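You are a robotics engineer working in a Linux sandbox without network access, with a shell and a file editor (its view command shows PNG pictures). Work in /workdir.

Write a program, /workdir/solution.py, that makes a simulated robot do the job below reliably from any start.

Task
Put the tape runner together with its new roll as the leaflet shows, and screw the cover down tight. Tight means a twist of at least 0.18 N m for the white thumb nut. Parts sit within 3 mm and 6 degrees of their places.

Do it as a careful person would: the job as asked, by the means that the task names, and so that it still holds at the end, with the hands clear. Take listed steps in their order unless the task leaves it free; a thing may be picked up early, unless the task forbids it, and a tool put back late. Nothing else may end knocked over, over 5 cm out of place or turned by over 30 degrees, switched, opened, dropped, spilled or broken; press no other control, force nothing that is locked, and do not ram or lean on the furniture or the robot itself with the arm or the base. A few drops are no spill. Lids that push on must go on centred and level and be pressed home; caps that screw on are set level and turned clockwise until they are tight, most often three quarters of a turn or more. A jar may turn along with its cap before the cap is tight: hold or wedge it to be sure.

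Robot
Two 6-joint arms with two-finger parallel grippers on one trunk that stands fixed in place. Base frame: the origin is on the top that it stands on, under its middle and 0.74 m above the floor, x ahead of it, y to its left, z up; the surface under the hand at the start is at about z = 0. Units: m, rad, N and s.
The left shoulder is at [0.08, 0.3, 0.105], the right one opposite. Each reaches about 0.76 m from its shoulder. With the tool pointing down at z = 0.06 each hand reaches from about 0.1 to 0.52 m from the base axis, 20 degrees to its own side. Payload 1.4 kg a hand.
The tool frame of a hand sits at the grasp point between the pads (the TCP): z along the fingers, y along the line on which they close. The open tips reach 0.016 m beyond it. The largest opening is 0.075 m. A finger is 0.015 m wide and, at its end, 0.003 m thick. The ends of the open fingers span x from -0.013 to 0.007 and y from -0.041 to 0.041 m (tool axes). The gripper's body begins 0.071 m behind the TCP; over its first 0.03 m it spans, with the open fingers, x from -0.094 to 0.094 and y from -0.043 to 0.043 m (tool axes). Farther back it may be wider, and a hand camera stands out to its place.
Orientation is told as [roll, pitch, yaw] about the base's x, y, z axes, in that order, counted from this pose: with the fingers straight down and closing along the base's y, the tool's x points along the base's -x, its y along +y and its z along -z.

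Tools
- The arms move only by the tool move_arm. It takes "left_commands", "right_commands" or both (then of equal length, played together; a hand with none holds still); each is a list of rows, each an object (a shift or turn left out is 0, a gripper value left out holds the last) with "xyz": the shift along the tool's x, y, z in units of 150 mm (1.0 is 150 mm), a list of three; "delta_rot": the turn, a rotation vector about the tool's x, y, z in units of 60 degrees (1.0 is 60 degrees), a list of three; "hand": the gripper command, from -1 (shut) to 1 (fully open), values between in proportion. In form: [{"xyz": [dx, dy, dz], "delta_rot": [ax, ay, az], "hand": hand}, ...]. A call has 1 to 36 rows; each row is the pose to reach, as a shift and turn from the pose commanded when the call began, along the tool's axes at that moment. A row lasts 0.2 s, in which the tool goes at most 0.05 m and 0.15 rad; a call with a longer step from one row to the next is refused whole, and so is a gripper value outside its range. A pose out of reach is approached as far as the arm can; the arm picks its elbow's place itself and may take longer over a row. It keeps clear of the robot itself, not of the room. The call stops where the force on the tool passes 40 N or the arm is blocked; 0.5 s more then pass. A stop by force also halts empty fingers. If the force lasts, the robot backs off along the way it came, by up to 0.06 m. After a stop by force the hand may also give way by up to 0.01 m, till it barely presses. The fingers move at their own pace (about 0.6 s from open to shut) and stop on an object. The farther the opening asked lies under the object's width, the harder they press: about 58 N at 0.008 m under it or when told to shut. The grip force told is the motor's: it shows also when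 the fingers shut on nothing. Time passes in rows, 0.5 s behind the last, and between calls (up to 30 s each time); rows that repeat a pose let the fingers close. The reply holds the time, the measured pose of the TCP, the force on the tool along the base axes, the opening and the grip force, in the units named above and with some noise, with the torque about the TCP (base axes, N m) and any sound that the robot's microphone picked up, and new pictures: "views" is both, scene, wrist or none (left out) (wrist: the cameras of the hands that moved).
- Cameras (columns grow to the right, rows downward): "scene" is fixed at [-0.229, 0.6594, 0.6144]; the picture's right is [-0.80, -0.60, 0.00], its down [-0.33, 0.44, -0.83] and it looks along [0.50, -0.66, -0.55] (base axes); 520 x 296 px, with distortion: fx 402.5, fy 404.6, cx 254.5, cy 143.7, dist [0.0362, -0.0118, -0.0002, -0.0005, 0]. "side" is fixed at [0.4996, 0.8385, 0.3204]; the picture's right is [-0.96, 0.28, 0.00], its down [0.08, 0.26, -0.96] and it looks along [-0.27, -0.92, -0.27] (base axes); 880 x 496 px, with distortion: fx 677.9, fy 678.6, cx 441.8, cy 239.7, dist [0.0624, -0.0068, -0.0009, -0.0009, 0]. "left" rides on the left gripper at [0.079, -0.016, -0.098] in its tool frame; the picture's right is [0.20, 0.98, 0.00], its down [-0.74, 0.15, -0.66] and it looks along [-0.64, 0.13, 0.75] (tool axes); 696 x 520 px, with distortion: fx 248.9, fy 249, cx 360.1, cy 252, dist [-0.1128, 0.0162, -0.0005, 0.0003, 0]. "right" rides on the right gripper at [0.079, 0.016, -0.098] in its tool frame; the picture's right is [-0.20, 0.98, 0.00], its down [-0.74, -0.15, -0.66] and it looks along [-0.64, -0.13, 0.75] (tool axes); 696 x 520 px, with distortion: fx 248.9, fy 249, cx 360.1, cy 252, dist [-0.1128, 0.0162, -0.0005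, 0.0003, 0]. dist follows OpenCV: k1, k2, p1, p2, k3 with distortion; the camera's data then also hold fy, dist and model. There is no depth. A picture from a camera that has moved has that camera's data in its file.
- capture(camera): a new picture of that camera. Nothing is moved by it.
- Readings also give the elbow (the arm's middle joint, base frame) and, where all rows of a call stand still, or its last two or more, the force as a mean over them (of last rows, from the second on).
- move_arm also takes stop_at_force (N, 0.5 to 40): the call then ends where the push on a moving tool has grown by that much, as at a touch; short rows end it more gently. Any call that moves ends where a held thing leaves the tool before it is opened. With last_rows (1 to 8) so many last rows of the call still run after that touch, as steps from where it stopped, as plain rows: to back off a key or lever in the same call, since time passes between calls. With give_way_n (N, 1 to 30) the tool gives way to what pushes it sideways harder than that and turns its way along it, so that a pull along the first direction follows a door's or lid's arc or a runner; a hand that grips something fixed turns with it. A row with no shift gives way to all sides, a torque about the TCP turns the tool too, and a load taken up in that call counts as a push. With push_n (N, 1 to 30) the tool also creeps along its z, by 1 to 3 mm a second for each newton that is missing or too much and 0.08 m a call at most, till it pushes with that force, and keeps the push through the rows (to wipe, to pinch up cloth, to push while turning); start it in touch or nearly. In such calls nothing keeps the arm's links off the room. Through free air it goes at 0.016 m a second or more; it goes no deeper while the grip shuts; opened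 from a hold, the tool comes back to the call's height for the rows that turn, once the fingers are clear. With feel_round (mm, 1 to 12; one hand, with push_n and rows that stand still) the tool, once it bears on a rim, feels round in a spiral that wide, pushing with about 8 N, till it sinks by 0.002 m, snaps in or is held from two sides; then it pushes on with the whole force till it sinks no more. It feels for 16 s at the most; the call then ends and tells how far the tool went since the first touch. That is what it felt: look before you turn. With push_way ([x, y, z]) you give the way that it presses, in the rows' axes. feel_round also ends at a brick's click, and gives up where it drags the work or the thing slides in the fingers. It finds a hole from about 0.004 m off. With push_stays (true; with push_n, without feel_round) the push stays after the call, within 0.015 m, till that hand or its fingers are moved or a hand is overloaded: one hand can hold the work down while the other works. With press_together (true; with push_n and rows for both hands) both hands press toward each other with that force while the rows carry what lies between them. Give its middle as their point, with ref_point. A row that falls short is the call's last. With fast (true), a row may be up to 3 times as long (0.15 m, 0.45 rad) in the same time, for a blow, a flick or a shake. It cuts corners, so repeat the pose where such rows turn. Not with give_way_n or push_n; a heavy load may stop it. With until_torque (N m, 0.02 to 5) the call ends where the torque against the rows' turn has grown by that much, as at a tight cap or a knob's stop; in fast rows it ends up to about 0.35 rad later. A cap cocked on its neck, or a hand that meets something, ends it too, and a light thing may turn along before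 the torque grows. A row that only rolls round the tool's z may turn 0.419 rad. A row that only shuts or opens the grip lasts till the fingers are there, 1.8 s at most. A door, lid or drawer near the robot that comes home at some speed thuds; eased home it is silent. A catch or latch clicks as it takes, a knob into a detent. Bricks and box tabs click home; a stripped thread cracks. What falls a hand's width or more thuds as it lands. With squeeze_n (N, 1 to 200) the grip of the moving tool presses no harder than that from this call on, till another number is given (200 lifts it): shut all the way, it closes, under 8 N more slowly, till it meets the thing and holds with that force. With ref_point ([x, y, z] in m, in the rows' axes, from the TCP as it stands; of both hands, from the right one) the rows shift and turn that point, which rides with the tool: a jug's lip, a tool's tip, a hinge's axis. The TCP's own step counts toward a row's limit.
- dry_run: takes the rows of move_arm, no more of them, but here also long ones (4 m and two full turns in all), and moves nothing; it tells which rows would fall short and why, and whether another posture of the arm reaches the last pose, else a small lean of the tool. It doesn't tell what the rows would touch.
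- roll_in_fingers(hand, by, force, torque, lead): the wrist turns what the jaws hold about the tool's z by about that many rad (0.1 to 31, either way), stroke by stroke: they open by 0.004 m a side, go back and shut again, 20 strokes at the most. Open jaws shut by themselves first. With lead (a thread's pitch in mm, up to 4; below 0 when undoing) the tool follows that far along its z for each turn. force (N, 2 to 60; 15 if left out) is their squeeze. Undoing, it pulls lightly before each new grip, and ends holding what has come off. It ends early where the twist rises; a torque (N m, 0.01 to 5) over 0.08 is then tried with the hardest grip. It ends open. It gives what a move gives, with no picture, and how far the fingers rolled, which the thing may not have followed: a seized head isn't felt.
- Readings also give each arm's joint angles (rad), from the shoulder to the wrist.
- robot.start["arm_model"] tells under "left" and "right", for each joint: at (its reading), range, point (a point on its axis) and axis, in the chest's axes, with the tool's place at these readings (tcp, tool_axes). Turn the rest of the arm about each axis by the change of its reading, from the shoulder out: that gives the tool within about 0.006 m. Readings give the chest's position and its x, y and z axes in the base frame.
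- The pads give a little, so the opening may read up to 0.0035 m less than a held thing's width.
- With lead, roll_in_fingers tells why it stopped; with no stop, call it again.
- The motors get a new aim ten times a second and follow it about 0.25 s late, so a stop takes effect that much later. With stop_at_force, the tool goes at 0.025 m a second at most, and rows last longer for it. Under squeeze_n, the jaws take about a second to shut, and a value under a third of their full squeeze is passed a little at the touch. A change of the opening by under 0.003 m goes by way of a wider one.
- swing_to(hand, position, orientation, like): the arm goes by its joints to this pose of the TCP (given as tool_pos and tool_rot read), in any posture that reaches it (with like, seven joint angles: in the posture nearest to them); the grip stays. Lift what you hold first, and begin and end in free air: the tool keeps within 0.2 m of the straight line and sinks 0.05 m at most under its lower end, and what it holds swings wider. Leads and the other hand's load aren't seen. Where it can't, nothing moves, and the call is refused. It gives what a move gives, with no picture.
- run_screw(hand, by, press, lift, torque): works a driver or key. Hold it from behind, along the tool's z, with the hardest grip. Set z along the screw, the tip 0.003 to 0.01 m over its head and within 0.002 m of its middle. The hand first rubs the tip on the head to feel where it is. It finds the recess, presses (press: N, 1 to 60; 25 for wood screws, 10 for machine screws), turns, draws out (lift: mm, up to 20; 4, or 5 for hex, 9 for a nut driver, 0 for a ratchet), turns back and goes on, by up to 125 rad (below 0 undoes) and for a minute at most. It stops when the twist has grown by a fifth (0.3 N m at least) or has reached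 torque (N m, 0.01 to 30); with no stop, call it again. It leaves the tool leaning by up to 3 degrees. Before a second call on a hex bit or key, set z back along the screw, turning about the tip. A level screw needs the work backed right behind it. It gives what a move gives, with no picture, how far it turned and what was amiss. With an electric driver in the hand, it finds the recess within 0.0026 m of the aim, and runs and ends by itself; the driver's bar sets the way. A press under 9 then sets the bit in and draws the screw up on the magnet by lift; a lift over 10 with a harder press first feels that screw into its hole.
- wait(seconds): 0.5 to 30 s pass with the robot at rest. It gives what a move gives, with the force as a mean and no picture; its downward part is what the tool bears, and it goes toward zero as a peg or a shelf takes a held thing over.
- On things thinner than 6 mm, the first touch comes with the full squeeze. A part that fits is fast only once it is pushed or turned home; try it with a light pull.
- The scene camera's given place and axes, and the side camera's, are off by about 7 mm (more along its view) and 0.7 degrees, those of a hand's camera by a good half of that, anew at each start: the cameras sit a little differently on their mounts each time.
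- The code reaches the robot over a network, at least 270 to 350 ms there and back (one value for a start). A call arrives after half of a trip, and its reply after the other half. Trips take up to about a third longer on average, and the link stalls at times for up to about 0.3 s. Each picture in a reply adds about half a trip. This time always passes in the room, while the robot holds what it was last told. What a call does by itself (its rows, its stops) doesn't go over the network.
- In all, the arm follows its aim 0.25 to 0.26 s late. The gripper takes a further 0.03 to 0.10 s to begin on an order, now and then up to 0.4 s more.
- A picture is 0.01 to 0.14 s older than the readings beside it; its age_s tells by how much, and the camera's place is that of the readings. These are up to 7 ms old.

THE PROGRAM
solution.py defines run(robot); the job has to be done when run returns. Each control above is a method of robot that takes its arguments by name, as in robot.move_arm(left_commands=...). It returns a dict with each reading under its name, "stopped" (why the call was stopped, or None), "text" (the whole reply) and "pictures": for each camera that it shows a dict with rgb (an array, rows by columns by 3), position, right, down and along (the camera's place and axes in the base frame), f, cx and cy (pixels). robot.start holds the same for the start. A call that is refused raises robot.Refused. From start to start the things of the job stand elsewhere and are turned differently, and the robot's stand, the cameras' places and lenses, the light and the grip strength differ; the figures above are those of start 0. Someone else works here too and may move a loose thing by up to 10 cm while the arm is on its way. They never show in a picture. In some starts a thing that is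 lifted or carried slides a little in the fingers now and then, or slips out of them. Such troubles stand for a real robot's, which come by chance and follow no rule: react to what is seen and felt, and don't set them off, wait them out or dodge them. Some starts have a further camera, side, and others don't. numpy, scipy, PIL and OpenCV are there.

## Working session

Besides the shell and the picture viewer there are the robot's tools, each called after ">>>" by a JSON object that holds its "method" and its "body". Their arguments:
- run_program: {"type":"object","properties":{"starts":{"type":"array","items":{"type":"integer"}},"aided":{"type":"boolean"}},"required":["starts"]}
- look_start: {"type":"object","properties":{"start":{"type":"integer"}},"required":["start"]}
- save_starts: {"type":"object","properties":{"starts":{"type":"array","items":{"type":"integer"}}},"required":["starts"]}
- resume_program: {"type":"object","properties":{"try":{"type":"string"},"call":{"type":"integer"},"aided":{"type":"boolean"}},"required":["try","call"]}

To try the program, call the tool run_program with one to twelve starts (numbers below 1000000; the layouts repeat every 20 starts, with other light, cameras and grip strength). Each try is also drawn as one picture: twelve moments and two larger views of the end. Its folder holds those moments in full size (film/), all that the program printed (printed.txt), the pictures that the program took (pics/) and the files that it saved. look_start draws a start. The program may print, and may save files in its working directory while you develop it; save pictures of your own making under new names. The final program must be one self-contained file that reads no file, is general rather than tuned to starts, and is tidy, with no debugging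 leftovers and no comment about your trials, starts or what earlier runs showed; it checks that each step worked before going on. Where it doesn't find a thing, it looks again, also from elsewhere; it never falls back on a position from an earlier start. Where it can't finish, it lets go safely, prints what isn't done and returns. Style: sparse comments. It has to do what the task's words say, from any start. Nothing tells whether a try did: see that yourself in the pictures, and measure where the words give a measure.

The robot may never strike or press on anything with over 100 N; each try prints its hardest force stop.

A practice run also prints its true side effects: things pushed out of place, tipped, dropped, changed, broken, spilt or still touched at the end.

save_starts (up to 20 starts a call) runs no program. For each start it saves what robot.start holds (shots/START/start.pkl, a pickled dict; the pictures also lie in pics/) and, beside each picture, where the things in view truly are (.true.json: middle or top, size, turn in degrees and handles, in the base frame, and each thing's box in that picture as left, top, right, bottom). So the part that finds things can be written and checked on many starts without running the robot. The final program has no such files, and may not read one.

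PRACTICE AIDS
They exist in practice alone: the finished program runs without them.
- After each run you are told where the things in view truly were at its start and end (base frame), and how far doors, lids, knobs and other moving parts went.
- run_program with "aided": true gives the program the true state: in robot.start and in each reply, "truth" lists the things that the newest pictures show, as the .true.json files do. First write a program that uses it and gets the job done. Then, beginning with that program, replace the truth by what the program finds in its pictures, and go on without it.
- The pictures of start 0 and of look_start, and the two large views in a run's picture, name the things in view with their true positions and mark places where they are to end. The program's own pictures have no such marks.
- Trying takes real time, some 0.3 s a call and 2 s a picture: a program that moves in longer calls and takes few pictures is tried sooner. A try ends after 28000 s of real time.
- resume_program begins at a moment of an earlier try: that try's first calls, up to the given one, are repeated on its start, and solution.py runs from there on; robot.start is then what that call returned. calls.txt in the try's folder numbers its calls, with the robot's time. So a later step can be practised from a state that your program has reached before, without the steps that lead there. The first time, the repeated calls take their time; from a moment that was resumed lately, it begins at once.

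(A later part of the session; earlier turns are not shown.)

```bash
cd /workdir; cat src/a_geom.py src/b_shapes.py src/c_view.py
```

```text
"""Assembles the tape runner as its leaflet shows and screws the cover down.

Outlines of the parts, the board and the fingers are fitted to the hand cameras'
pictures. A Kalman filter joins the fits with the arms' readings, so that it learns
where the hands truly are, and every move is aimed and checked by it.
"""
from functools import partial
from itertools import product
from operator import itemgetter

import cv2
import numpy as np
from scipy.linalg import block_diag
from scipy.spatial import ConvexHull
from scipy.spatial.distance import cdist
from scipy.spatial.transform import Rotation

MM = 0.001
DEG = np.pi / 180
UP = np.array([0.0, 0.0, 1.0])
TOOL_DOWN = np.diag([-1.0, 1.0, -1.0])
norm = np.linalg.norm
first = itemgetter(0)


# ---------------------------------------------------------------- geometry

def rot(vector):
    return cv2.Rodrigues(np.asarray(vector, float))[0]


def rotvec(R):
    return Rotation.from_matrix(R).as_rotvec()


def orthogonal(axes):
    return Rotation.from_matrix(np.transpose(axes)).as_matrix()


def cross(a, b):
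    return np.array([a[1] * b[2] - a[2] * b[1], a[2] * b[0] - a[0] * b[2], a[0] * b[1] - a[1] * b[0]])


def frame(R=np.eye(3), p=(0, 0, 0)):
    T = np.eye(4)
    T[:3, :3], T[:3, 3] = R, p
    return T


def shift(x=0.0, y=0.0, z=0.0):
    return frame(p=(x, y, z))


def inv(T):
    return frame(T[:3, :3].T, -T[:3, :3].T @ T[:3, 3])


def apply(T, X):
    return np.asarray(X) @ T[:3, :3].T + T[:3, 3]


def twist(x):
    return frame(rot(x[3:6]), x[:3])


def untwist(T):
    return np.r_[T[:3, 3], rotvec(T[:3, :3])]


def carry(T):
    """Turns a small twist of a frame into the twist of what rides on it at T."""
    J = np.zeros((6, 6))
    J[:3, :3] = J[3:, 3:] = T[:3, :3].T
    J[:3, 3:] = T[:3, :3].T @ np.cross(np.eye(3), T[:3, 3]).T
    return J


def spread(distance, angle):
    return np.r_[np.broadcast_to(distance, 3), np.broadcast_to(angle, 3)]


def doubt(distance, angle, T=np.eye(4)):
    """The covariance of a pose T, where the frame it is given in is that unsure."""
    return carry(T) @ np.diag(spread(distance, angle) ** 2) @ carry(T).T


def unit(v):
    return np.asarray(v, float) / (norm(v) + 1e-12)


def wrap(angle):
    return (angle + np.pi) % (2 * np.pi) - np.pi


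def heading(v):
    return np.arctan2(v[1], v[0])


def angle_about(axis, a, b):
    return np.arctan2(cross(a, b) @ axis, a @ b - (a @ axis) * (b @ axis))


def between(a, b):
    """The shortest rotation that takes direction a to direction b."""
    axis = cross(a, b)
    angle = np.arctan2(norm(axis), np.dot(a, b))
    if norm(axis) < 1e-9:
        axis = cross(a, np.eye(3)[np.argmin(np.abs(a))])
    return rot(unit(axis) * angle)


def tilt(T):
    return np.arccos(np.clip(T[2, 2], -1, 1))


def tool_axes(yaw, pitch=0.0):
    """Fingers down; a negative pitch swings them forward, away from the camera."""
    return rot(UP * yaw) @ rot([0, pitch, 0]) @ TOOL_DOWN


def ramp(x, low, high):
    return np.clip((x - low) / (high - low), 0, 1)


class Solid:
    """A convex body, given by its corners in mm."""

    def __init__(self, corners):
        self.corners = np.asarray(corners, float)[ConvexHull(corners).vertices] * MM
        hull = ConvexHull(self.corners)
        self.planes, self.faces = np.unique(hull.equations.round(7), axis=0), hull.simplices
        self.middle = self.corners.mean(0)
        self.radius = norm(self.corners - self.middle, axis=1).max()

    def surface(self, spacing):
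        """Points all over the body, about so many mm apart."""
        points = [self.corners]
        for face in self.corners[self.faces]:
            n = int(norm(face - np.roll(face, 1, 0), axis=1).max() / (spacing * MM)) + 1
            points.append(np.array([(i, j, n - i - j) for i in range(n + 1) for j in range(n + 1 - i)]) @ face / n)
        points = np.vstack(points)
        return points[np.unique(np.round(points / (spacing * MM)), axis=0, return_index=True)[1]]

    def depth(self, X):
        """How far points lie outside the body (negative: inside)."""
        return (X @ self.planes[:, :3].T + self.planes[:, 3]).max(-1)

    def pierced(self, eye, X, grow):
        """Whether the rays from eye to X meet the body before X, and at all."""
        start = self.planes[:, :3] @ eye + self.planes[:, 3] - grow
        rate = (X - eye) @ self.planes[:, :3].T + 1e-15
        t = -start / rate
        enter = np.where(rate < 0, t, -np.inf).max(1)
        leave = np.where(rate > 0, t, np.inf).min(1)
        met = (enter < leave) & (leave > 0)
        return met & (enter < 1), met


def prism(outline, *levels):
    return np.vstack([np.c_[outline, np.full(len(outline), z)] for z in levels])


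def box(xs, ys, zs):
    return np.array([(x, y, z) for x in xs for y in ys for z in zs], float)


def ring(radius, centre=(0, 0), sides=40):
    a = np.arange(sides) * 2 * np.pi / sides
    return centre + radius * np.c_[np.cos(a), np.sin(a)]


def cylinder(radius, *levels):
    return prism(ring(radius), *levels)


class Kinematics:
    """A waist, three parallel joints, and two wrist joints whose axes meet."""

    def __init__(self, model, chest):
        self.joints = [i for i, axis in enumerate(model["axis"]) if norm(axis) > 0.5]
        self.home = np.array(model["at"])[self.joints]
        self.low, self.high = np.array(model["range"])[self.joints].T
        self.points = apply(chest, np.array(model["point"])[self.joints])
        self.axes = np.array([chest[:3, :3] @ unit(model["axis"][i]) for i in self.joints])
        self.tool = chest @ frame(orthogonal(model["tool_axes"]), model["tcp"])
        self.waist = self.points[0]
        self.wrist = self.points[4] + self.axes[4] * (self.axes[4] @ (self.points[5] - self.points[4]))

    def forward(self, q):
        """The tool's pose, its Jacobian in the tool's frame and the joints' places."""
        R, t = np.eye(3), np.zeros(3)
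        axes, points = np.empty((6, 3)), np.empty((6, 3))
        for i in range(6):
            axes[i], points[i] = R @ self.axes[i], R @ self.points[i] + t
            R = R @ rot(self.axes[i] * (q[i] - self.home[i]))
            t = points[i] - R @ self.points[i]
        T = frame(R, t) @ self.tool
        return T, np.hstack([np.cross(axes, T[:3, 3] - points) @ T[:3, :3], axes @ T[:3, :3]]).T, points

    def inverse(self, goal):
        """Joint angles for a pose, and their least distance (rad) from a limit."""
        axes, points, hinge = self.axes, self.points, self.axes[1]
        G = goal @ inv(self.tool)
        wrist, turns = apply(G, self.wrist) - self.waist, np.zeros(6)
        turns[0] = angle_about(axes[0], self.wrist - self.waist, wrist)
        back = rot(-axes[0] * turns[0])
        R, wrist = back @ G[:3, :3], back @ wrist + self.waist
        lean = np.arcsin(np.clip([R @ axes[5] @ hinge, axes[5] @ hinge], -1, 1))
        turns[4] = (lean[0] - lean[1]) * np.sign(cross(axes[4], axes[5]) @ hinge)
        swing = rot(axes[4] * turns[4])
        pitch = angle_about(hinge, swing @ axes[5], R @ axes[5])
        turns[5] = angle_about(axes[5], axes[4], (rot(hinge * pitch) @ swing).T @ R @ axes[4])
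        reach = wrist - rot(hinge * pitch) @ (self.wrist - points[3]) - points[1]
        upper, fore = points[2] - points[1], points[3] - points[2]
        cosine = (reach @ reach - upper @ upper - fore @ fore) / (2 * norm(upper) * norm(fore))
        turns[2] = np.arccos(np.clip(cosine, -1, 1)) - angle_about(hinge, upper, fore)
        turns[1] = angle_about(hinge, upper + rot(hinge * turns[2]) @ fore, reach)
        turns[3] = pitch - turns[1] - turns[2]
        middle = (self.low + self.high) / 2
        q = middle + wrap(self.home + turns - middle)
        return q, min((q - self.low).min(), (self.high - q).min(), 0.99 - cosine)


# ---------------------------------------------------------------- colours
# A tint tells how much a colour is a thing's own, from 0 to 1. An edge rule
# tells how well the colours inside and outside an edge fit that edge.

def ratios(colour):
    log = np.log(colour + 8)
    return log[..., 0] - log[..., 1], log[..., 2] - log[..., 1]


def purple(colour):
    red, blue = ratios(colour)
    return ramp(blue, 0.08, 0.28) * ramp(red, -0.04, 0.06) * ramp(red - blue, 0.35, 0.15)


def blue(colour):
    red, blue = ratios(colour)
    return ramp(blue - red, 0.15, 0.45) * ramp(red, 0.0, -0.08) * ramp(blue, 0.0, 0.12)


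def yellow(colour):
    red, blue = ratios(colour)
    return ramp(blue, -0.35, -1.0) * ramp(red, 0.65, 0.45) * ramp(red, -0.2, -0.05)


def red(colour):
    red, blue = ratios(colour)
    return ramp(red, 0.35, 0.7) * ramp(red + blue, 0.0, 0.3)


def green(colour):
    red, blue = ratios(colour)
    return ramp(red, -0.08, -0.3) * ramp(blue, 0.0, -0.12)


def wood(colour):
    red, blue = ratios(colour)
    return ramp(red - blue, 0.12, 0.3) * ramp(blue, -0.75, -0.55) * ramp(blue, 0.0, -0.08)


def brown(colour):
    red, blue = ratios(colour)
    return ramp(red - blue, 0.35, 0.6) * ramp(red, 0.12, 0.25) * ramp(blue, -0.12, -0.25)


def pale(colour):
    red, blue = ratios(colour)
    return ramp(np.abs(red - blue), 0.3, 0.15) * ramp(np.abs(blue), 0.25, 0.12)


def black(colour):
    return ramp(colour.max(-1), 110, 70) * pale(colour + 30)


def brightness(colour):
    return np.log(colour.mean(-1) + 8)


def pierced_white(image):
    """Dark spots with a pale ring all round them."""
    circle = cv2.circle(np.zeros((7, 7), np.uint8), (3, 3), 3, 1)
    light = brightness(image).astype(np.float32)
    paleness = cv2.blur(pale(image).astype(np.float32), (7, 7))
    return paleness * ramp(cv2.erode(light, circle) - light, 0.0, 0.35)


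def leaving(tint):
    return lambda inner, outer: ramp(tint(inner) - tint(outer), 0.2, 0.6)


def entering(tint):
    return lambda inner, outer: ramp(tint(outer) - tint(inner), 0.2, 0.6)


def darker(inner, outer):
    return ramp(brightness(outer) - brightness(inner), 0.06, 0.25)


def core_edge(inner, outer):
    return darker(inner, outer) * ramp(np.abs(ratios(outer) - np.array(ratios(inner))).max(0), 0.02, 0.1)


def dark_edge(inner, outer):
    return ramp(brightness(outer) - brightness(inner), 0.2, 0.5) * ramp(inner.max(-1), 150, 110)


def green_edge(inner, outer):
    shaded = dark_edge(inner, outer) * ramp(inner[..., 1] - inner[..., 0], -4, 8)
    return np.maximum(leaving(green)(inner, outer), 0.6 * shaded)


def finger_edge(inner, outer):
    return 1.0 * (inner.max(-1) < 110) * (outer.max(-1) > 1.6 * inner.max(-1))


def white_edge(inner, outer):
    return pale(inner) * ramp(norm(inner - outer, axis=-1), 8, 20) * ramp(inner.max(-1), 50, 70)


def steel_edge(inner, outer):
    return 1.0 * (purple(inner) <= purple(outer) + 0.1)


def any_edge(inner, outer):
    return ramp(norm(inner - outer, axis=-1), 8, 20)


# ---------------------------------------------------------------- shapes (mm)

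class Edge:
    """The outline of a convex set of corners.

    outer is its rule against the background and inner its rule against the thing
    itself. Edges of telling 1 or 2 have to be found, those of 0 only help.
    A flat one with facing 1 or -1 shows only from above or below. A chamfered
    one shifts with the light by its slop.
    """

    def __init__(self, corners, outer=None, inner=None, telling=1, facing=0, above=-1000, slop=0):
        self.corners = np.asarray(corners, float) * MM
        self.outer, self.inner, self.telling = outer, inner, telling
        self.facing, self.above, self.slop = facing, above * MM, slop * MM

    def sample(self, view, T):
        return silhouette(view, T, self.corners)


class Rim(Edge):
    """The edges of a flat polygon that may reach past the camera."""

    def sample(self, view, T):
        ends = np.roll(self.corners, -1, 0)
        points = [np.linspace(a, b, int(norm(b - a) / 0.004), False)
                  for a, b in zip(self.corners, ends)]
        tangents = [np.tile(unit(p[0] - p[1]), (len(p), 1)) for p in points]
        return np.vstack(points), np.vstack(tangents)


class Shape:
    """A thing's build, z up from its foot. It is sought by its mark, a part of it with that tint."""

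    def __init__(self, solids, edges, mark, tint, grip=(0, 0, 0), width=0, noise=0.3, reversible=False):
        self.solids = [Solid(corners) for corners in solids]
        self.edges, self.noise, self.reversible = edges, noise, reversible
        self.mark, self.tint, self.groups = mark * MM, tint, max(edge.telling for edge in edges)
        self.grip, self.width = np.array(grip) * MM, width * MM
        self.corners = np.vstack([solid.corners for solid in self.solids])
        self.middle = (self.corners.min(0) + self.corners.max(0)) / 2
        self.radius = norm((self.corners - self.middle)[:, :2], axis=1).max()
        self.flip = frame(rot([np.pi, 0, 0]), 2 * self.middle)
        self.round = norm(self.middle[:2]) < MM and self.radius < 0.1
        self.cloud = np.vstack([solid.surface(max(4, self.radius / MM / 12)) for solid in self.solids])


def wheel(radius, hub, tint, disc=4, height=25, bore=3.6):
    plate, boss, rule = cylinder(radius, 0, disc), cylinder(hub, disc, height), leaving(tint)
    return Shape([plate, boss],
                 [Edge(cylinder(radius, disc), rule, rule, facing=1),
                  Edge(boss, rule),
                  Edge(cylinder(radius, 0), dark_edge, telling=0),
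                  Edge(boss, inner=any_edge, telling=0, above=disc + 3),
                  Edge(cylinder(hub, height), inner=any_edge, telling=0, facing=1),
                  Edge(cylinder(bore, height), inner=darker, telling=2, facing=1, slop=0.6),
                  Edge(cylinder(bore, 0), inner=darker, telling=2, facing=-1, slop=0.6)],
                 cylinder(radius, disc + 3), tint, (0, 0, 17), 2 * hub)


def tube(radius, bore, height, tint, rule, grip):
    body = cylinder(radius, 0, height)
    edges = [Edge(body, rule)]
    for level, facing in ((height, 1), (0, -1)):
        edges += [Edge(cylinder(radius, level), inner=any_edge, telling=0, facing=facing),
                  Edge(cylinder(bore, level), inner=darker, telling=0, facing=facing, slop=0.6)]
    return Shape([body], edges, cylinder(radius + 2, height / 2), tint,
                 (0, 0, grip), 2 * radius, reversible=True)


def tape_roll(radius=27, core=14.4, height=15):
    body = cylinder(radius, 0, height)
    edges = [Edge(body, white_edge)]
    for level, facing in ((height, 1), (0, -1)):
        edges += [Edge(cylinder(core, level), inner=core_edge, telling=2, facing=facing),
                  Edge(cylinder(radius, level), inner=any_edge, telling=0, facing=facing)]
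    return Shape([body], edges, cylinder(core, height), brown, (0, 0, 10), 2 * radius, reversible=True)


def thumb_nut(radius=13.8, collar=7.7, step=4, bore=3.4, height=14):
    head, foot = cylinder(radius, step, height), cylinder(collar, 0, step)
    return Shape([head, foot],
                 [Edge(head, white_edge, slop=0.1),
                  Edge(cylinder(bore, height), inner=darker, telling=2, facing=1),
                  Edge(cylinder(bore, 0), inner=darker, telling=2, facing=-1),
                  Edge(cylinder(radius, height), inner=any_edge, telling=0, facing=1),
                  Edge(foot, white_edge, any_edge, telling=0)],
                 cylinder(bore, height), pierced_white, (0, 0, 10.5), 2 * radius)


def teardrop(radius, *nose):
    a = np.radians(np.linspace(77, 283, 15))
    half = np.array(nose, float)
    return np.vstack([radius * np.c_[np.cos(a), np.sin(a)], half * [1, -1], half[::-1]])


PINS = {"post": (0, 0, 48.5), "drive": (50.5, 0, 26.4),
        "guide": (90.1, -5.05, 26.4), "nose": (125.1, 0, 26.4)}
PLATE = 3.9
OUTLINE = teardrop(43.9, (119.4, 17.4), (128, 11), (130.8, 0))


def runner_case():
    plate, rim = prism(OUTLINE, 0, PLATE), prism(teardrop(40.7, (118, 14.4)), PLATE, 9)
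    pins = [np.vstack([prism(ring(3, (x, y), 16), PLATE, top - 1.25), prism(ring(1.75, (x, y), 16), top)])
            for x, y, top in PINS.values()]
    return Shape([plate, rim] + pins,
                 [Edge(plate, leaving(purple)), Edge(rim, leaving(purple))]
                 + [Edge(pin, steel_edge, steel_edge, telling=2, above=12) for pin in pins],
                 prism(OUTLINE, 0, 6), purple, (50.5, 0, 19), 6)


def runner_cover(top=31, front=119.4, side=17.4, bar0=40, bar1=90, bar=7, bar_top=45, hole=3.7, soft=3.0):
    walls = prism(teardrop(43.9, (front, side)), 0, top)
    lid = prism(OUTLINE, top - 3, top)
    ball = [soft * unit(v) for v in box(*[(-1, 0, 1)] * 3)]
    core = box((bar0 + soft, bar1 - soft), (soft - bar, bar - soft), (top + soft, bar_top - soft))
    handle = (core[:, None] + ball).reshape(-1, 3)
    return Shape([walls, lid, handle],
                 [Edge(walls, leaving(purple)), Edge(lid, leaving(purple)),
                  Edge(handle, white_edge, entering(purple), telling=2, slop=0.2),
                  Edge(cylinder(hole, top), inner=darker, telling=0, facing=1)],
                 prism(OUTLINE, 0, top), purple, ((bar0 + bar1) / 2, 0, top + 9), 2 * bar)


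def project_board():
    outline = [(145, 300), (-145, 300), (-145, -300), (145, -300)]
    return Shape([prism(outline, 0, 8)], [Rim(prism(outline, level), leaving(wood)) for level in (0, 8)],
                 prism(outline, 8), wood, noise=0.6)


# ---------------------------------------------------------------- pictures

class View:
    """A hand camera's picture, white-balanced on the gripper's grey body."""

    def __init__(self, picture):
        rgb = picture["rgb"]
        self.focal = np.array([picture["f"], picture.get("fy", picture["f"])])
        self.centre = np.array([picture["cx"], picture["cy"]])
        self.distortion = np.array(picture.get("dist", np.zeros(5)), float)
        self.size = np.array(rgb.shape[1::-1])
        self.told = frame(orthogonal([picture[k] for k in ("right", "down", "along")]), picture["position"])
        column = int(self.centre[0])
        grey = rgb[-45:-5, column - 25:column + 25].mean((0, 1)) + 1
        self.image = (rgb * (grey.mean() / grey)).astype(np.float32)

    def pixels(self, X):
        xy = X[..., :2] / np.maximum(X[..., 2:], 0.005)
        x, y = xy[..., 0], xy[..., 1]
        r2 = x * x + y * y
        k1, k2, p1, p2 = self.distortion[:4]
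        skew = np.stack([2 * p1 * x * y + p2 * (r2 + 2 * x * x),
                         2 * p2 * x * y + p1 * (r2 + 2 * y * y)], -1)
        return (xy * (1 + k1 * r2 + k2 * r2 * r2)[..., None] + skew) * self.focal + self.centre

    def rays(self, uv):
        X = np.concatenate([(uv - self.centre) / self.focal, np.ones(uv.shape[:-1] + (1,))], -1)
        for _ in range(15):
            X[..., :2] += (uv - self.pixels(X)) / self.focal
        return X

    def shows(self, X, margin=4):
        uv = self.pixels(X)
        return (X[..., 2] > 0.02) & ((uv > margin) & (uv < self.size - 1 - margin)).all(-1)

    def colours(self, uv):
        uv = uv.astype(np.float32)
        return cv2.remap(self.image, uv[..., 0], uv[..., 1], cv2.INTER_LINEAR,
                         borderMode=cv2.BORDER_REPLICATE)

    def find_edges(self, uv, normal, reach, rule):
        """Offset along each normal to the best edge that fits the rule, and its weight."""
        t = np.arange(-round(2 * reach) - 4, round(2 * reach) + 5) / 2
        line = uv[:, None] + t[:, None] * normal[:, None]
        along = (normal[:, ::-1] * [1, -1])[:, None]
        colour = sum(self.colours(line + k * along) for k in (-1, 0, 1)) / 3
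        slope = norm(colour[:, 2:] - colour[:, :-2], axis=2)
        before, here, after, t = slope[:, 2:-4], slope[:, 3:-3], slope[:, 4:-2], t[4:-4]
        peak = (here >= before) & (here > after) & (here > 3)
        score = peak * rule(colour[:, :-8], colour[:, 8:]) * here / (here + 40)
        best = (score * np.exp(-0.5 * (t / reach) ** 2)).argmax(1)
        rows = np.arange(len(best))
        found = score[rows, best] > 0
        a, b, c = before[rows, best], here[rows, best], after[rows, best]
        return t[best] + found * 0.25 * (a - c) / np.minimum(a - 2 * b + c, -1e-6), found * b / (b + 12)

    def best_shift(self, traces, reach):
        """The shift in the picture at which an outline meets most edges."""
        steps = np.arange(-reach, reach + 0.1, 1.0 if reach < 12 else 1.5)
        shifts = np.stack(np.meshgrid(steps, steps), -1).reshape(-1, 2)
        total = np.zeros(len(shifts))
        for trace in traces:
            uv, normal = trace.uv[::2, None] + shifts, trace.normal[::2, None]
            inner, outer = self.colours(uv - 1.6 * normal), self.colours(uv + 1.6 * normal)
            contrast = norm(inner - outer, axis=2)
            total += (trace.rule(inner, outer) * contrast / (contrast + 25)).sum(0)
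        return shifts[np.argmax(total * (1 - 0.1 * (norm(shifts, axis=1) / reach) ** 2))]


class Trace:
    """Points on an edge of a model, where the picture should show them."""

    def __init__(self, view, T, points, tangents, rule, telling=1, slop=0.0):
        self.points, self.rule, self.telling = points, rule, telling
        self.slop = slop * view.focal[0] / norm(apply(T, points[0]))
        self.uv = view.pixels(apply(T, points))
        along = view.pixels(apply(T, points + 1e-5 * tangents)) - self.uv
        self.normal = along[:, ::-1] * [1, -1] / (norm(along, axis=1)[:, None] + 1e-15)


def silhouette(view, T, corners):
    seen = apply(T, corners)
    if (seen[:, 2] < 0.02).any():
        seen = seen[seen[:, 2] >= 0.02]
        corners = apply(inv(T), seen)
    if len(corners) < 3:
        return np.empty((0, 3)), np.empty((0, 3))
    flat = seen[:, :2] / seen[:, 2:] * view.focal
    begin = cv2.convexHull(flat.astype(np.float32), returnPoints=False)[:, 0]
    end = np.roll(begin, -1)
    length = norm(flat[end] - flat[begin], axis=1) + 1e-9
    run = np.r_[0, np.cumsum(length)]
    count = int(np.clip(run[-1] / 2, 16, 300))
    s = (np.arange(count) + 0.5) * run[-1] / count
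    k = np.searchsorted(run, s) - 1
    edge = corners[end[k]] - corners[begin[k]]
    return (corners[begin[k]] + edge * ((s - run[k]) / length[k])[:, None],
            edge / (norm(edge, axis=1)[:, None] + 1e-12))


def hidden(X, blockers):
    """Which points (camera frame) lie behind any of the (pose, solid, margin) blockers.

    A blocker with a margin below zero hides what is in front of it too.
    """
    hid = np.zeros(len(X), bool)
    way = X / norm(X, axis=1)[:, None]
    X = X - 3 * MM * way
    for T, solid, margin in blockers:
        near = ~hid & (norm(np.cross(way, apply(T, solid.middle)), axis=1) < solid.radius + abs(margin))
        if near.any():
            back = inv(T)
            hid[near] = solid.pierced(back[:3, 3], apply(back, X[near]), abs(margin))[int(margin < 0)]
    return hid


def trace_shape(view, T, shape, blockers):
    """The shape's edges in sight, and the share of its telling edges that they make up."""
    eye = inv(T)[:3, 3]
    traces, possible, in_sight = [], 0, 0
    for edge in shape.edges:
        if edge.facing and edge.facing * unit(eye - edge.corners.mean(0))[2] < 0.2:
            continue
        points, tangents = edge.sample(view, T)
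        if not len(points):
            continue
        shown, backed = points[:, 2] >= edge.above, np.zeros(len(points), bool)
        for solid in shape.solids:
            before, met = solid.pierced(eye, points, -0.15 * MM)
            shown &= ~before
            backed |= met
        X = apply(T, points)
        clear = view.shows(X)
        clear[clear] = ~hidden(X[clear], blockers)
        for rule, where in ((edge.outer, ~backed), (edge.inner, backed)):
            if rule is None:
                continue
            use = shown & where & clear
            if edge.telling == 1:
                possible += (shown & where).sum()
                in_sight += use.sum()
            if use.any():
                traces.append(Trace(view, T, points[use], tangents[use], rule, edge.telling, edge.slop))
    return traces, in_sight / max(possible, 1)


class Fit:
    """Fits a pose in the camera's frame to a picture's edges, held by a prior.

    The seventh unknown is how far all edges seem grown by blur, in pixels.
    """

    def __init__(self, view, T, covariance, tracer, noise=0.3):
        self.view, self.T, self.start, self.noise = view, T, T, noise
        self.quality = self.score = self.count = self.groups = self.surprise = self.grown = 0.0
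        self.prior = np.linalg.inv(covariance)
        traces, self.share = tracer(T)
        traces = [t for t in traces if t.telling]
        if sum(len(t.uv) for t in traces) < 12:
            return
        uv, J = self.slopes(*(np.vstack([getattr(t, k) for t in traces]) for k in ("points", "normal")))
        reach = min(3 * np.sqrt(np.percentile((J @ covariance * J).sum(1), 90)), 30)
        size = np.ptp(uv, axis=0).max()
        if reach > size / 6:
            move = view.best_shift(traces, reach)
            self.solve([(t, t.normal @ move, np.ones(len(t.uv))) for t in traces], 1.5)
            reach = size / 6
        while reach > 3.5:
            self.refine(tracer, reach)
            reach *= 0.6
        for reach in (3, 2, 1.5):
            self.refine(tracer, reach)

    def slopes(self, points, normal):
        X = apply(self.T, points)
        uv = self.view.pixels(X)
        slope = ((self.view.pixels(X + np.eye(3)[:, None] * 1e-6) - uv) * normal).sum(2).T * 1e6
        slope = slope @ self.T[:3, :3]
        return uv, np.c_[slope, np.cross(points, slope)]

    def refine(self, tracer, reach):
        traces, self.share = tracer(self.T)
        traces = [t for t in traces if t.telling or reach <= 6]
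        self.quality = self.score = self.count = 0
        if any(t.telling for t in traces):
            self.solve([(t, *self.view.find_edges(t.uv, t.normal, reach + t.slop, t.rule)) for t in traces],
                       reach / 4)

    def solve(self, found, scale):
        points = np.vstack([t.points for t, _, _ in found])
        normal = np.vstack([t.normal for t, _, _ in found])
        target = np.vstack([t.uv + offset[:, None] * t.normal for t, offset, _ in found])
        weight = np.concatenate([w for _, _, w in found])
        telling = np.concatenate([np.full(len(w), t.telling) for t, _, w in found])
        slop = np.concatenate([np.full(len(w), 1 + t.slop / self.noise) for t, _, w in found])
        # Neighbouring points err alike, so a long outline counts as fewer of them.
        sigma = self.noise * max(2.0, np.sqrt(len(points) / 30)) * max(1, scale * 2)
        for _ in range(3):
            uv, J = self.slopes(points, normal)
            J = np.c_[J, np.ones(len(J))] / slop[:, None]
            error = (((uv - target) * normal).sum(1) + self.grown) / slop
            W = weight ** 2 / (1 + (error / scale) ** 2) / sigma ** 2
            info, pull = J.T @ (J * W[:, None]), -J.T @ (W * error)
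            info[6, 6] += 0.15 ** -2
            pull[6] -= self.grown * 0.15 ** -2
            total, offset = info.copy(), untwist(inv(self.start) @ self.T)
            total[:6, :6] += self.prior
            step = np.linalg.solve(total, pull - np.r_[self.prior @ offset, 0])
            self.T, self.grown = self.T @ twist(step), self.grown + step[6]
        self.info = info[:6, :6] - np.outer(info[:6, 6], info[6, :6]) / info[6, 6]
        self.pull = pull[:6] - info[:6, 6] * pull[6] / info[6, 6] + self.info @ offset
        self.surprise = offset @ self.prior @ offset
        self.count, self.groups = (telling > 0).sum(), sum((telling == k).sum() > 7 for k in (1, 2))
        met = (weight > 0) / (1 + (error / (2.7 * self.noise)) ** 4)
        shares = [(met[telling == k].sum() + 2) / ((telling == k).sum() + 2) for k in (1, 2)]
        self.quality = min(shares[0], 1.4 * shares[1])
        self.score = np.mean(np.sqrt(weight) / (1 + (error / (1.5 * self.noise)) ** 2))
```

```bash
cd /workdir; cat src/d_filter.py src/e_hand.py
```

```text
# ---------------------------------------------------------------- estimation

class Filter:
    """One Kalman filter over the arms' errors and the things' poses."""

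    def __init__(self):
        self.covariance, self.members = np.zeros((0, 0)), []

    def enrol(self, member, sigma):
        member.slots = len(self.covariance) + np.arange(len(sigma))
        self.covariance = block_diag(self.covariance, np.diag(sigma ** 2))
        self.members.append(member)

    def select(self, slots):
        return np.eye(len(self.covariance))[slots]

    def rewrite(self, slots, J, sigma=0.0):
        """Makes the unknowns in these slots J times all unknowns, plus noise."""
        self.covariance[slots] = J @ self.covariance
        self.covariance[:, slots] = self.covariance @ J.T
        self.covariance[slots, slots] += sigma ** 2

    def project(self, J):
        return J @ self.covariance @ J.T

    def fuse(self, J, info, pull, floor=0.0):
        """Takes in evidence on J times the unknowns, given in information form."""
        gain = self.covariance @ J.T @ np.linalg.inv(np.eye(len(J)) + info @ (self.project(J) + floor))
        self.covariance -= gain @ info @ J @ self.covariance
        self.covariance = (self.covariance + self.covariance.T) / 2
        for member in self.members:
            member.nudge(gain[member.slots] @ pull)

    def assume(self, J, error, sigma, limit=np.inf):
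        """Takes in that J times the unknowns equals error, unless that is too unlikely."""
        if error @ np.linalg.solve(self.project(J) + np.diag(sigma ** 2), error) > limit:
            return False
        self.fuse(J, np.diag(sigma ** -2.0), error / sigma ** 2)
        return True


class Thing:
    """A rigid thing that lies in the room, sits on the case or rides in a hand."""

    def __init__(self, name, shape, filter_):
        self.name, self.shape, self.filter = name, shape, filter_
        self.parent, self.local = None, np.eye(4)
        self.known = self.resting = self.stale = False
        filter_.enrol(self, np.ones(6))

    @property
    def pose(self):
        return self.local if self.parent is None else self.parent.pose @ self.local

    @property
    def middle(self):
        return apply(self.pose, self.shape.middle)

    def jacobian(self):
        J = self.filter.select(self.slots)
        return J if self.parent is None else J + carry(self.local) @ self.parent.jacobian()

    def nudge(self, step):
        self.local = self.local @ twist(step)

    def loosen(self, covariance):
        self.filter.covariance[np.ix_(self.slots, self.slots)] += covariance
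        self.resting &= np.trace(covariance[3:5, 3:5]) < 1e-4

    def put(self, parent, local, sigma):
        self.parent, self.local, self.known, self.resting = parent, local, True, False
        self.filter.rewrite(self.slots, 0 * self.filter.select(self.slots), sigma)

    def attach(self, parent):
        T, J = self.pose, self.jacobian()
        if parent is not None:
            T = inv(parent.pose) @ T
            J = J - carry(T) @ parent.jacobian()
        self.parent, self.local, self.resting = parent, T, False
        self.filter.rewrite(self.slots, J)

    def flip(self):
        """Takes the other end of a reversible thing for its foot."""
        self.local = self.local @ self.shape.flip
        self.filter.rewrite(self.slots, carry(self.shape.flip) @ self.filter.select(self.slots))

    def rides(self, other):
        return self.parent is other or isinstance(self.parent, Thing) and self.parent.rides(other)

    def solids(self):
        T = self.pose
        return [(T, solid) for solid in self.shape.solids]


# ---------------------------------------------------------------- hands

OPEN = 0.075
PARK = (0.22, 0.34, 15, 0)
PINCH = np.array([-2.5, 0, 10]) * MM
# What the camera sees of each finger's outline: x, distance from the pad's plane, z.
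FINGER_LINES = {
    -1: [(-39.9, 24.88, -61.65), (5.21, 25.22, -61.45), (5.18, 25.27, -53.65), (5.27, 7.65, -11.59),
         (4.95, 2.8, 16.67), (4.66, 0.01, 15.88), (-10.7, -0.29, 9.73)],
    1: [(-52.1, 2.17, -35.91), (-7.44, -0.23, 14.35), (4.24, 0.31, 16.52), (5.41, 2.64, 15.98),
        (5.69, 7.24, -11.54), (5.13, 23.24, -48.34), (3.74, 24.77, -65.98)]}
FINGER = [Solid(np.vstack([box((-7.5,), (0, 2.8), (14.5,)), box((5,), (0, 2.8), (16.5,)),
                           box((-30, 5.5), (0, 7.6), (-11.5,))])),
          Solid(np.vstack([box((-30, 5.5), (0, 7.6), (-11.5,)), box((-65, 6), (0, 26), (-50, -64))]))]
FINGER_CLOUD = np.vstack([FINGER[0].surface(3), FINGER[1].surface(8)])
BODY = [Solid(box((-97, 14), (-47, 47), (-60, -112))), Solid(prism(ring(38, (-43, 0), 12), -112, -260))]
CAMERA = Solid(box((58, 100), (-40, 40), (-76, -118)))
BODY_CLOUD = np.vstack([solid.surface(18) for solid in BODY + [CAMERA]])
# The wall shelves and the walls, as boxes in the board's frame.
ROOM = np.array([[(0.092, 0.338, 0.32), (1, 1, 1)], [(0.092, -1, 0.32), (1, -0.338, 1)],
                 [(-1, -1, 0), (1, -0.635, 1)], [(0.33, -1, 0), (1, 1, 1)]])
# The gripper as balls (x, y, z, radius), to keep it off the robot's own links.
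BALLS = np.array([(79, 0, -98, 25), (-43, 0, -140, 35)] + [
    (x, side * y, z, radius) for side in (-1, 1)
    for x, y, z, radius in ((-72, 20, -85, 28), (-12, 20, -85, 28), (-30, 45, -48, 22), (-5, 38, -5, 14))]) * MM
PLAY = np.array([0.18, 0.1, 0.1, 0.15, 0.2, 0.2]) * DEG


def jaw_command(opening):
    return float(np.clip(2 * opening / OPEN - 1, -1, 1))


def hand_cloud(opening):
    finger = FINGER_CLOUD + [0, opening / 2, 0]
    return np.vstack([finger, finger * [1, -1, 1], BODY_CLOUD])


def straight(start, end, step=0.012):
    move = untwist(inv(start) @ end)
    count = int(max(norm(move[:3]) / step, norm(move[3:]) / 0.1)) + 1
    return [start @ twist(move * (i + 1) / count) for i in range(count)]


class Hand:
    """An arm with its gripper. Its pose is the true one, as far as the filter knows it."""

    def __init__(self, robot, side, board):
        self.robot, self.side, self.board, self.filter = robot, side, board, board.filter
        self.mirror = 1 if side == "left" else -1
        start = robot.start
        chest = frame(orthogonal(start["chest axes"]), start["chest position"])
        self.arm = Kinematics(start["arm_model"][side], chest)
        self.offsets, self.play, self.base = np.zeros(6), np.zeros(6), np.eye(4)
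        self.filter.enrol(self, np.r_[np.full(6, 1.7 * DEG), PLAY, spread(6 * MM, 0.3 * DEG)])
        self.q, self.load, self.mount, self.lens = self.arm.home, None, None, None
        self.read(start)
        self.aim = self.reading
        self.parked = self.balls(self.joints(self.lookout(*PARK))[0])

    def read(self, reply):
        self.reply, self.stopped = reply, reply.get("stopped")
        self.opening = reply[self.side + "_grip_width"]
        self.force, self.torque = (np.array(reply[self.side + key]) for key in ("_wrist_force", "_torque"))
        R = Rotation.from_euler("xyz", reply[self.side + "_tool_rot"]).as_matrix() @ TOOL_DOWN
        self.reading = frame(R, reply[self.side + "_tool_pos"])
        q = self.arm.inverse(self.reading)[0]
        travel, self.q = np.abs(q - self.q), q
        self.filter.covariance[self.slots[:6], self.slots[:6]] += travel * (0.1 * DEG) ** 2
        self.shake(np.exp(-(travel / 0.007) ** 2))

    def shake(self, kept):
        """The joints' play keeps only this share of what it was."""
        slots = self.slots[6:12]
        self.filter.rewrite(slots, kept[:, None] * self.filter.select(slots), PLAY * np.sqrt(1 - kept ** 2))
        self.play = self.play * kept
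        self.nudge(np.zeros(18))

    def nudge(self, step):
        self.offsets, self.play = self.offsets + step[:6], self.play + step[6:12]
        self.base = self.base @ twist(step[12:])
        self.reached, self.rates, self.places = self.arm.forward(self.q + self.offsets + self.play)
        self.pose = self.base @ self.reached

    def jacobian(self):
        return np.hstack([self.rates, self.rates, carry(self.reached)]) @ self.filter.select(self.slots)

    def joints(self, T):
        """The readings at which the tool would be at T, and how far they are from a limit."""
        q, slack = self.arm.inverse(inv(self.base) @ T)
        q = q - self.offsets - self.play
        return q, min(slack, (q - self.arm.low).min(), (self.arm.high - q).min())

    def balls(self, q):
        """The arm as balls: 8 from the base to the elbow, 7 on to the wrist, then the gripper."""
        T, _, places = self.arm.forward(q + self.offsets)
        X = np.vstack([places[0] * [1, 1, 0.5], np.linspace(places[1], places[2], 7),
                       np.linspace(places[2], places[3], 7)[1:], places[4], apply(T, BALLS[:, :3])])
        return apply(self.base, X), np.r_[np.full(8, 0.04), np.full(7, 0.045), BALLS[:, 3]]

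    def headroom(self, q):
        """How far the arm is from the shelves, the walls, its own base and the parked other arm."""
        X, radii = self.balls(q)
        local = apply(inv(self.board.pose), X[8:15])[:, None]
        room = norm(local - np.clip(local, ROOM[:, 0], ROOM[:, 1]), axis=2).min() - 0.045
        own = cdist(X[15:], X[:7]) - radii[15:, None] - radii[:7] - 0.018
        other = cdist(X, self.parked[0] * [1, -1, 1]) - radii[:, None] - self.parked[1] - 0.03
        return min(room, own.min(), other.min())

    def lookout(self, x, y, yaw, pitch):
        return frame(tool_axes(yaw * DEG * self.mirror, pitch * DEG), (x, y * self.mirror, 0.14))

    def reaches(self, T):
        q, slack = self.joints(T)
        return slack > 0.035 and self.headroom(q) > 0

    def arc(self, start, end):
        """The way from pose to pose on which all joints turn evenly."""
        begin, last = (self.joints(T)[0] + self.offsets + self.play for T in (start, end))
        way = [self.base @ self.arm.forward(q)[0] for q in np.linspace(begin, last, 9)]
        steps = [untwist(inv(a) @ b) for a, b in zip(way, way[1:])]
        count = int(8 * max(max(norm(s[:3]) / 0.028, norm(s[3:]) / 0.125) for s in steps)) + 1
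        return [self.base @ self.arm.forward(q)[0] for q in np.linspace(begin, last, count + 1)[1:]]

    def follow(self, poses, opening=None, rest=1, pressing=False, **options):
        """Moves through the poses, one a row. Returns whether nothing stopped it.

        Unless it is pressing on something, it makes up for part of the joints' sag.
        """
        aims = [self.arm.forward(self.joints(T)[0])[0] for T in poses]
        aims += aims[-1:] * rest
        self.aim = self.aim @ twist(0.25 * (not pressing) * untwist(inv(self.aim) @ self.reading))
        while aims:
            part, aims = aims[:36], aims[36:]
            steps = [untwist(inv(self.aim) @ T) for T in part]
            rows = [{"xyz": (s[:3] / 0.15).tolist(), "delta_rot": (s[3:] / (60 * DEG)).tolist()} for s in steps]
            if opening is not None:
                rows[0]["hand"] = jaw_command(opening)
            self.read(self.robot.move_arm(**{self.side + "_commands": rows}, **options))
            self.aim = self.reading if self.stopped else part[-1]
            if self.stopped:
                return False
        return True

    def slide(self, goal, step=0.012, **options):
        return self.follow(straight(self.pose, goal, step), **options)

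    def settle(self, goal, within=0.7 * MM, tries=3):
        for _ in range(tries):
            error = untwist(inv(self.pose) @ goal)
            if norm(error[:3]) < within and norm(error[3:]) < within / 0.07:
                break
            if not self.slide(goal):
                return False
        return True

    def grip(self, opening, **options):
        rows = [{"hand": jaw_command(opening)}] * 2
        self.read(self.robot.move_arm(**{self.side + "_commands": rows}, **options))

    def raised(self, T, height):
        """The pose T brought up to that height, leaning outward where the arm needs it."""
        if T[2, 3] >= height:
            return T
        outward = unit((T[:3, 3] - self.arm.waist) * [1, 1, 0])
        for lean in np.arange(0, 50, 4) * DEG:
            up = frame(rot(cross(outward, UP) * lean) @ T[:3, :3], np.r_[T[:2, 3], height])
            if self.reaches(up):
                return up
        return None

    def solids(self, T=None):
        T, half = self.pose if T is None else T, self.opening / 2
        fingers = [T @ shift(y=half), T @ shift(y=-half) @ np.diag([1.0, -1, 1, 1])]
        return [(F, solid) for F in fingers for solid in FINGER] + [(T, solid) for solid in BODY]

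    def calibrate(self, view):
        """Finds where the camera sits on the gripper from the fingers' outlines."""
        points, tangents = [], []
        for side, line in FINGER_LINES.items():
            line = (np.array(line) * MM + [0, self.opening / 2, 0]) * [1, side * self.mirror, 1]
            for a, b in zip(line, line[1:]):
                share = np.linspace(0, 1, int(norm(b - a) / (2.5 * MM)) + 4)[1:-1, None]
                points.append(a + share * (b - a))
                tangents.append(np.tile(unit(b - a) * self.mirror, (len(share), 1)))
        points, tangents = np.vstack(points), np.vstack(tangents)
        T = inv(view.told) @ self.reading
        fit = Fit(view, T, doubt(4 * MM, 0.005, T),
                  lambda T: ([Trace(view, T, points, tangents, finger_edge)], 1))
        self.mount, self.lens = inv(fit.T), view
        return fit.quality
```

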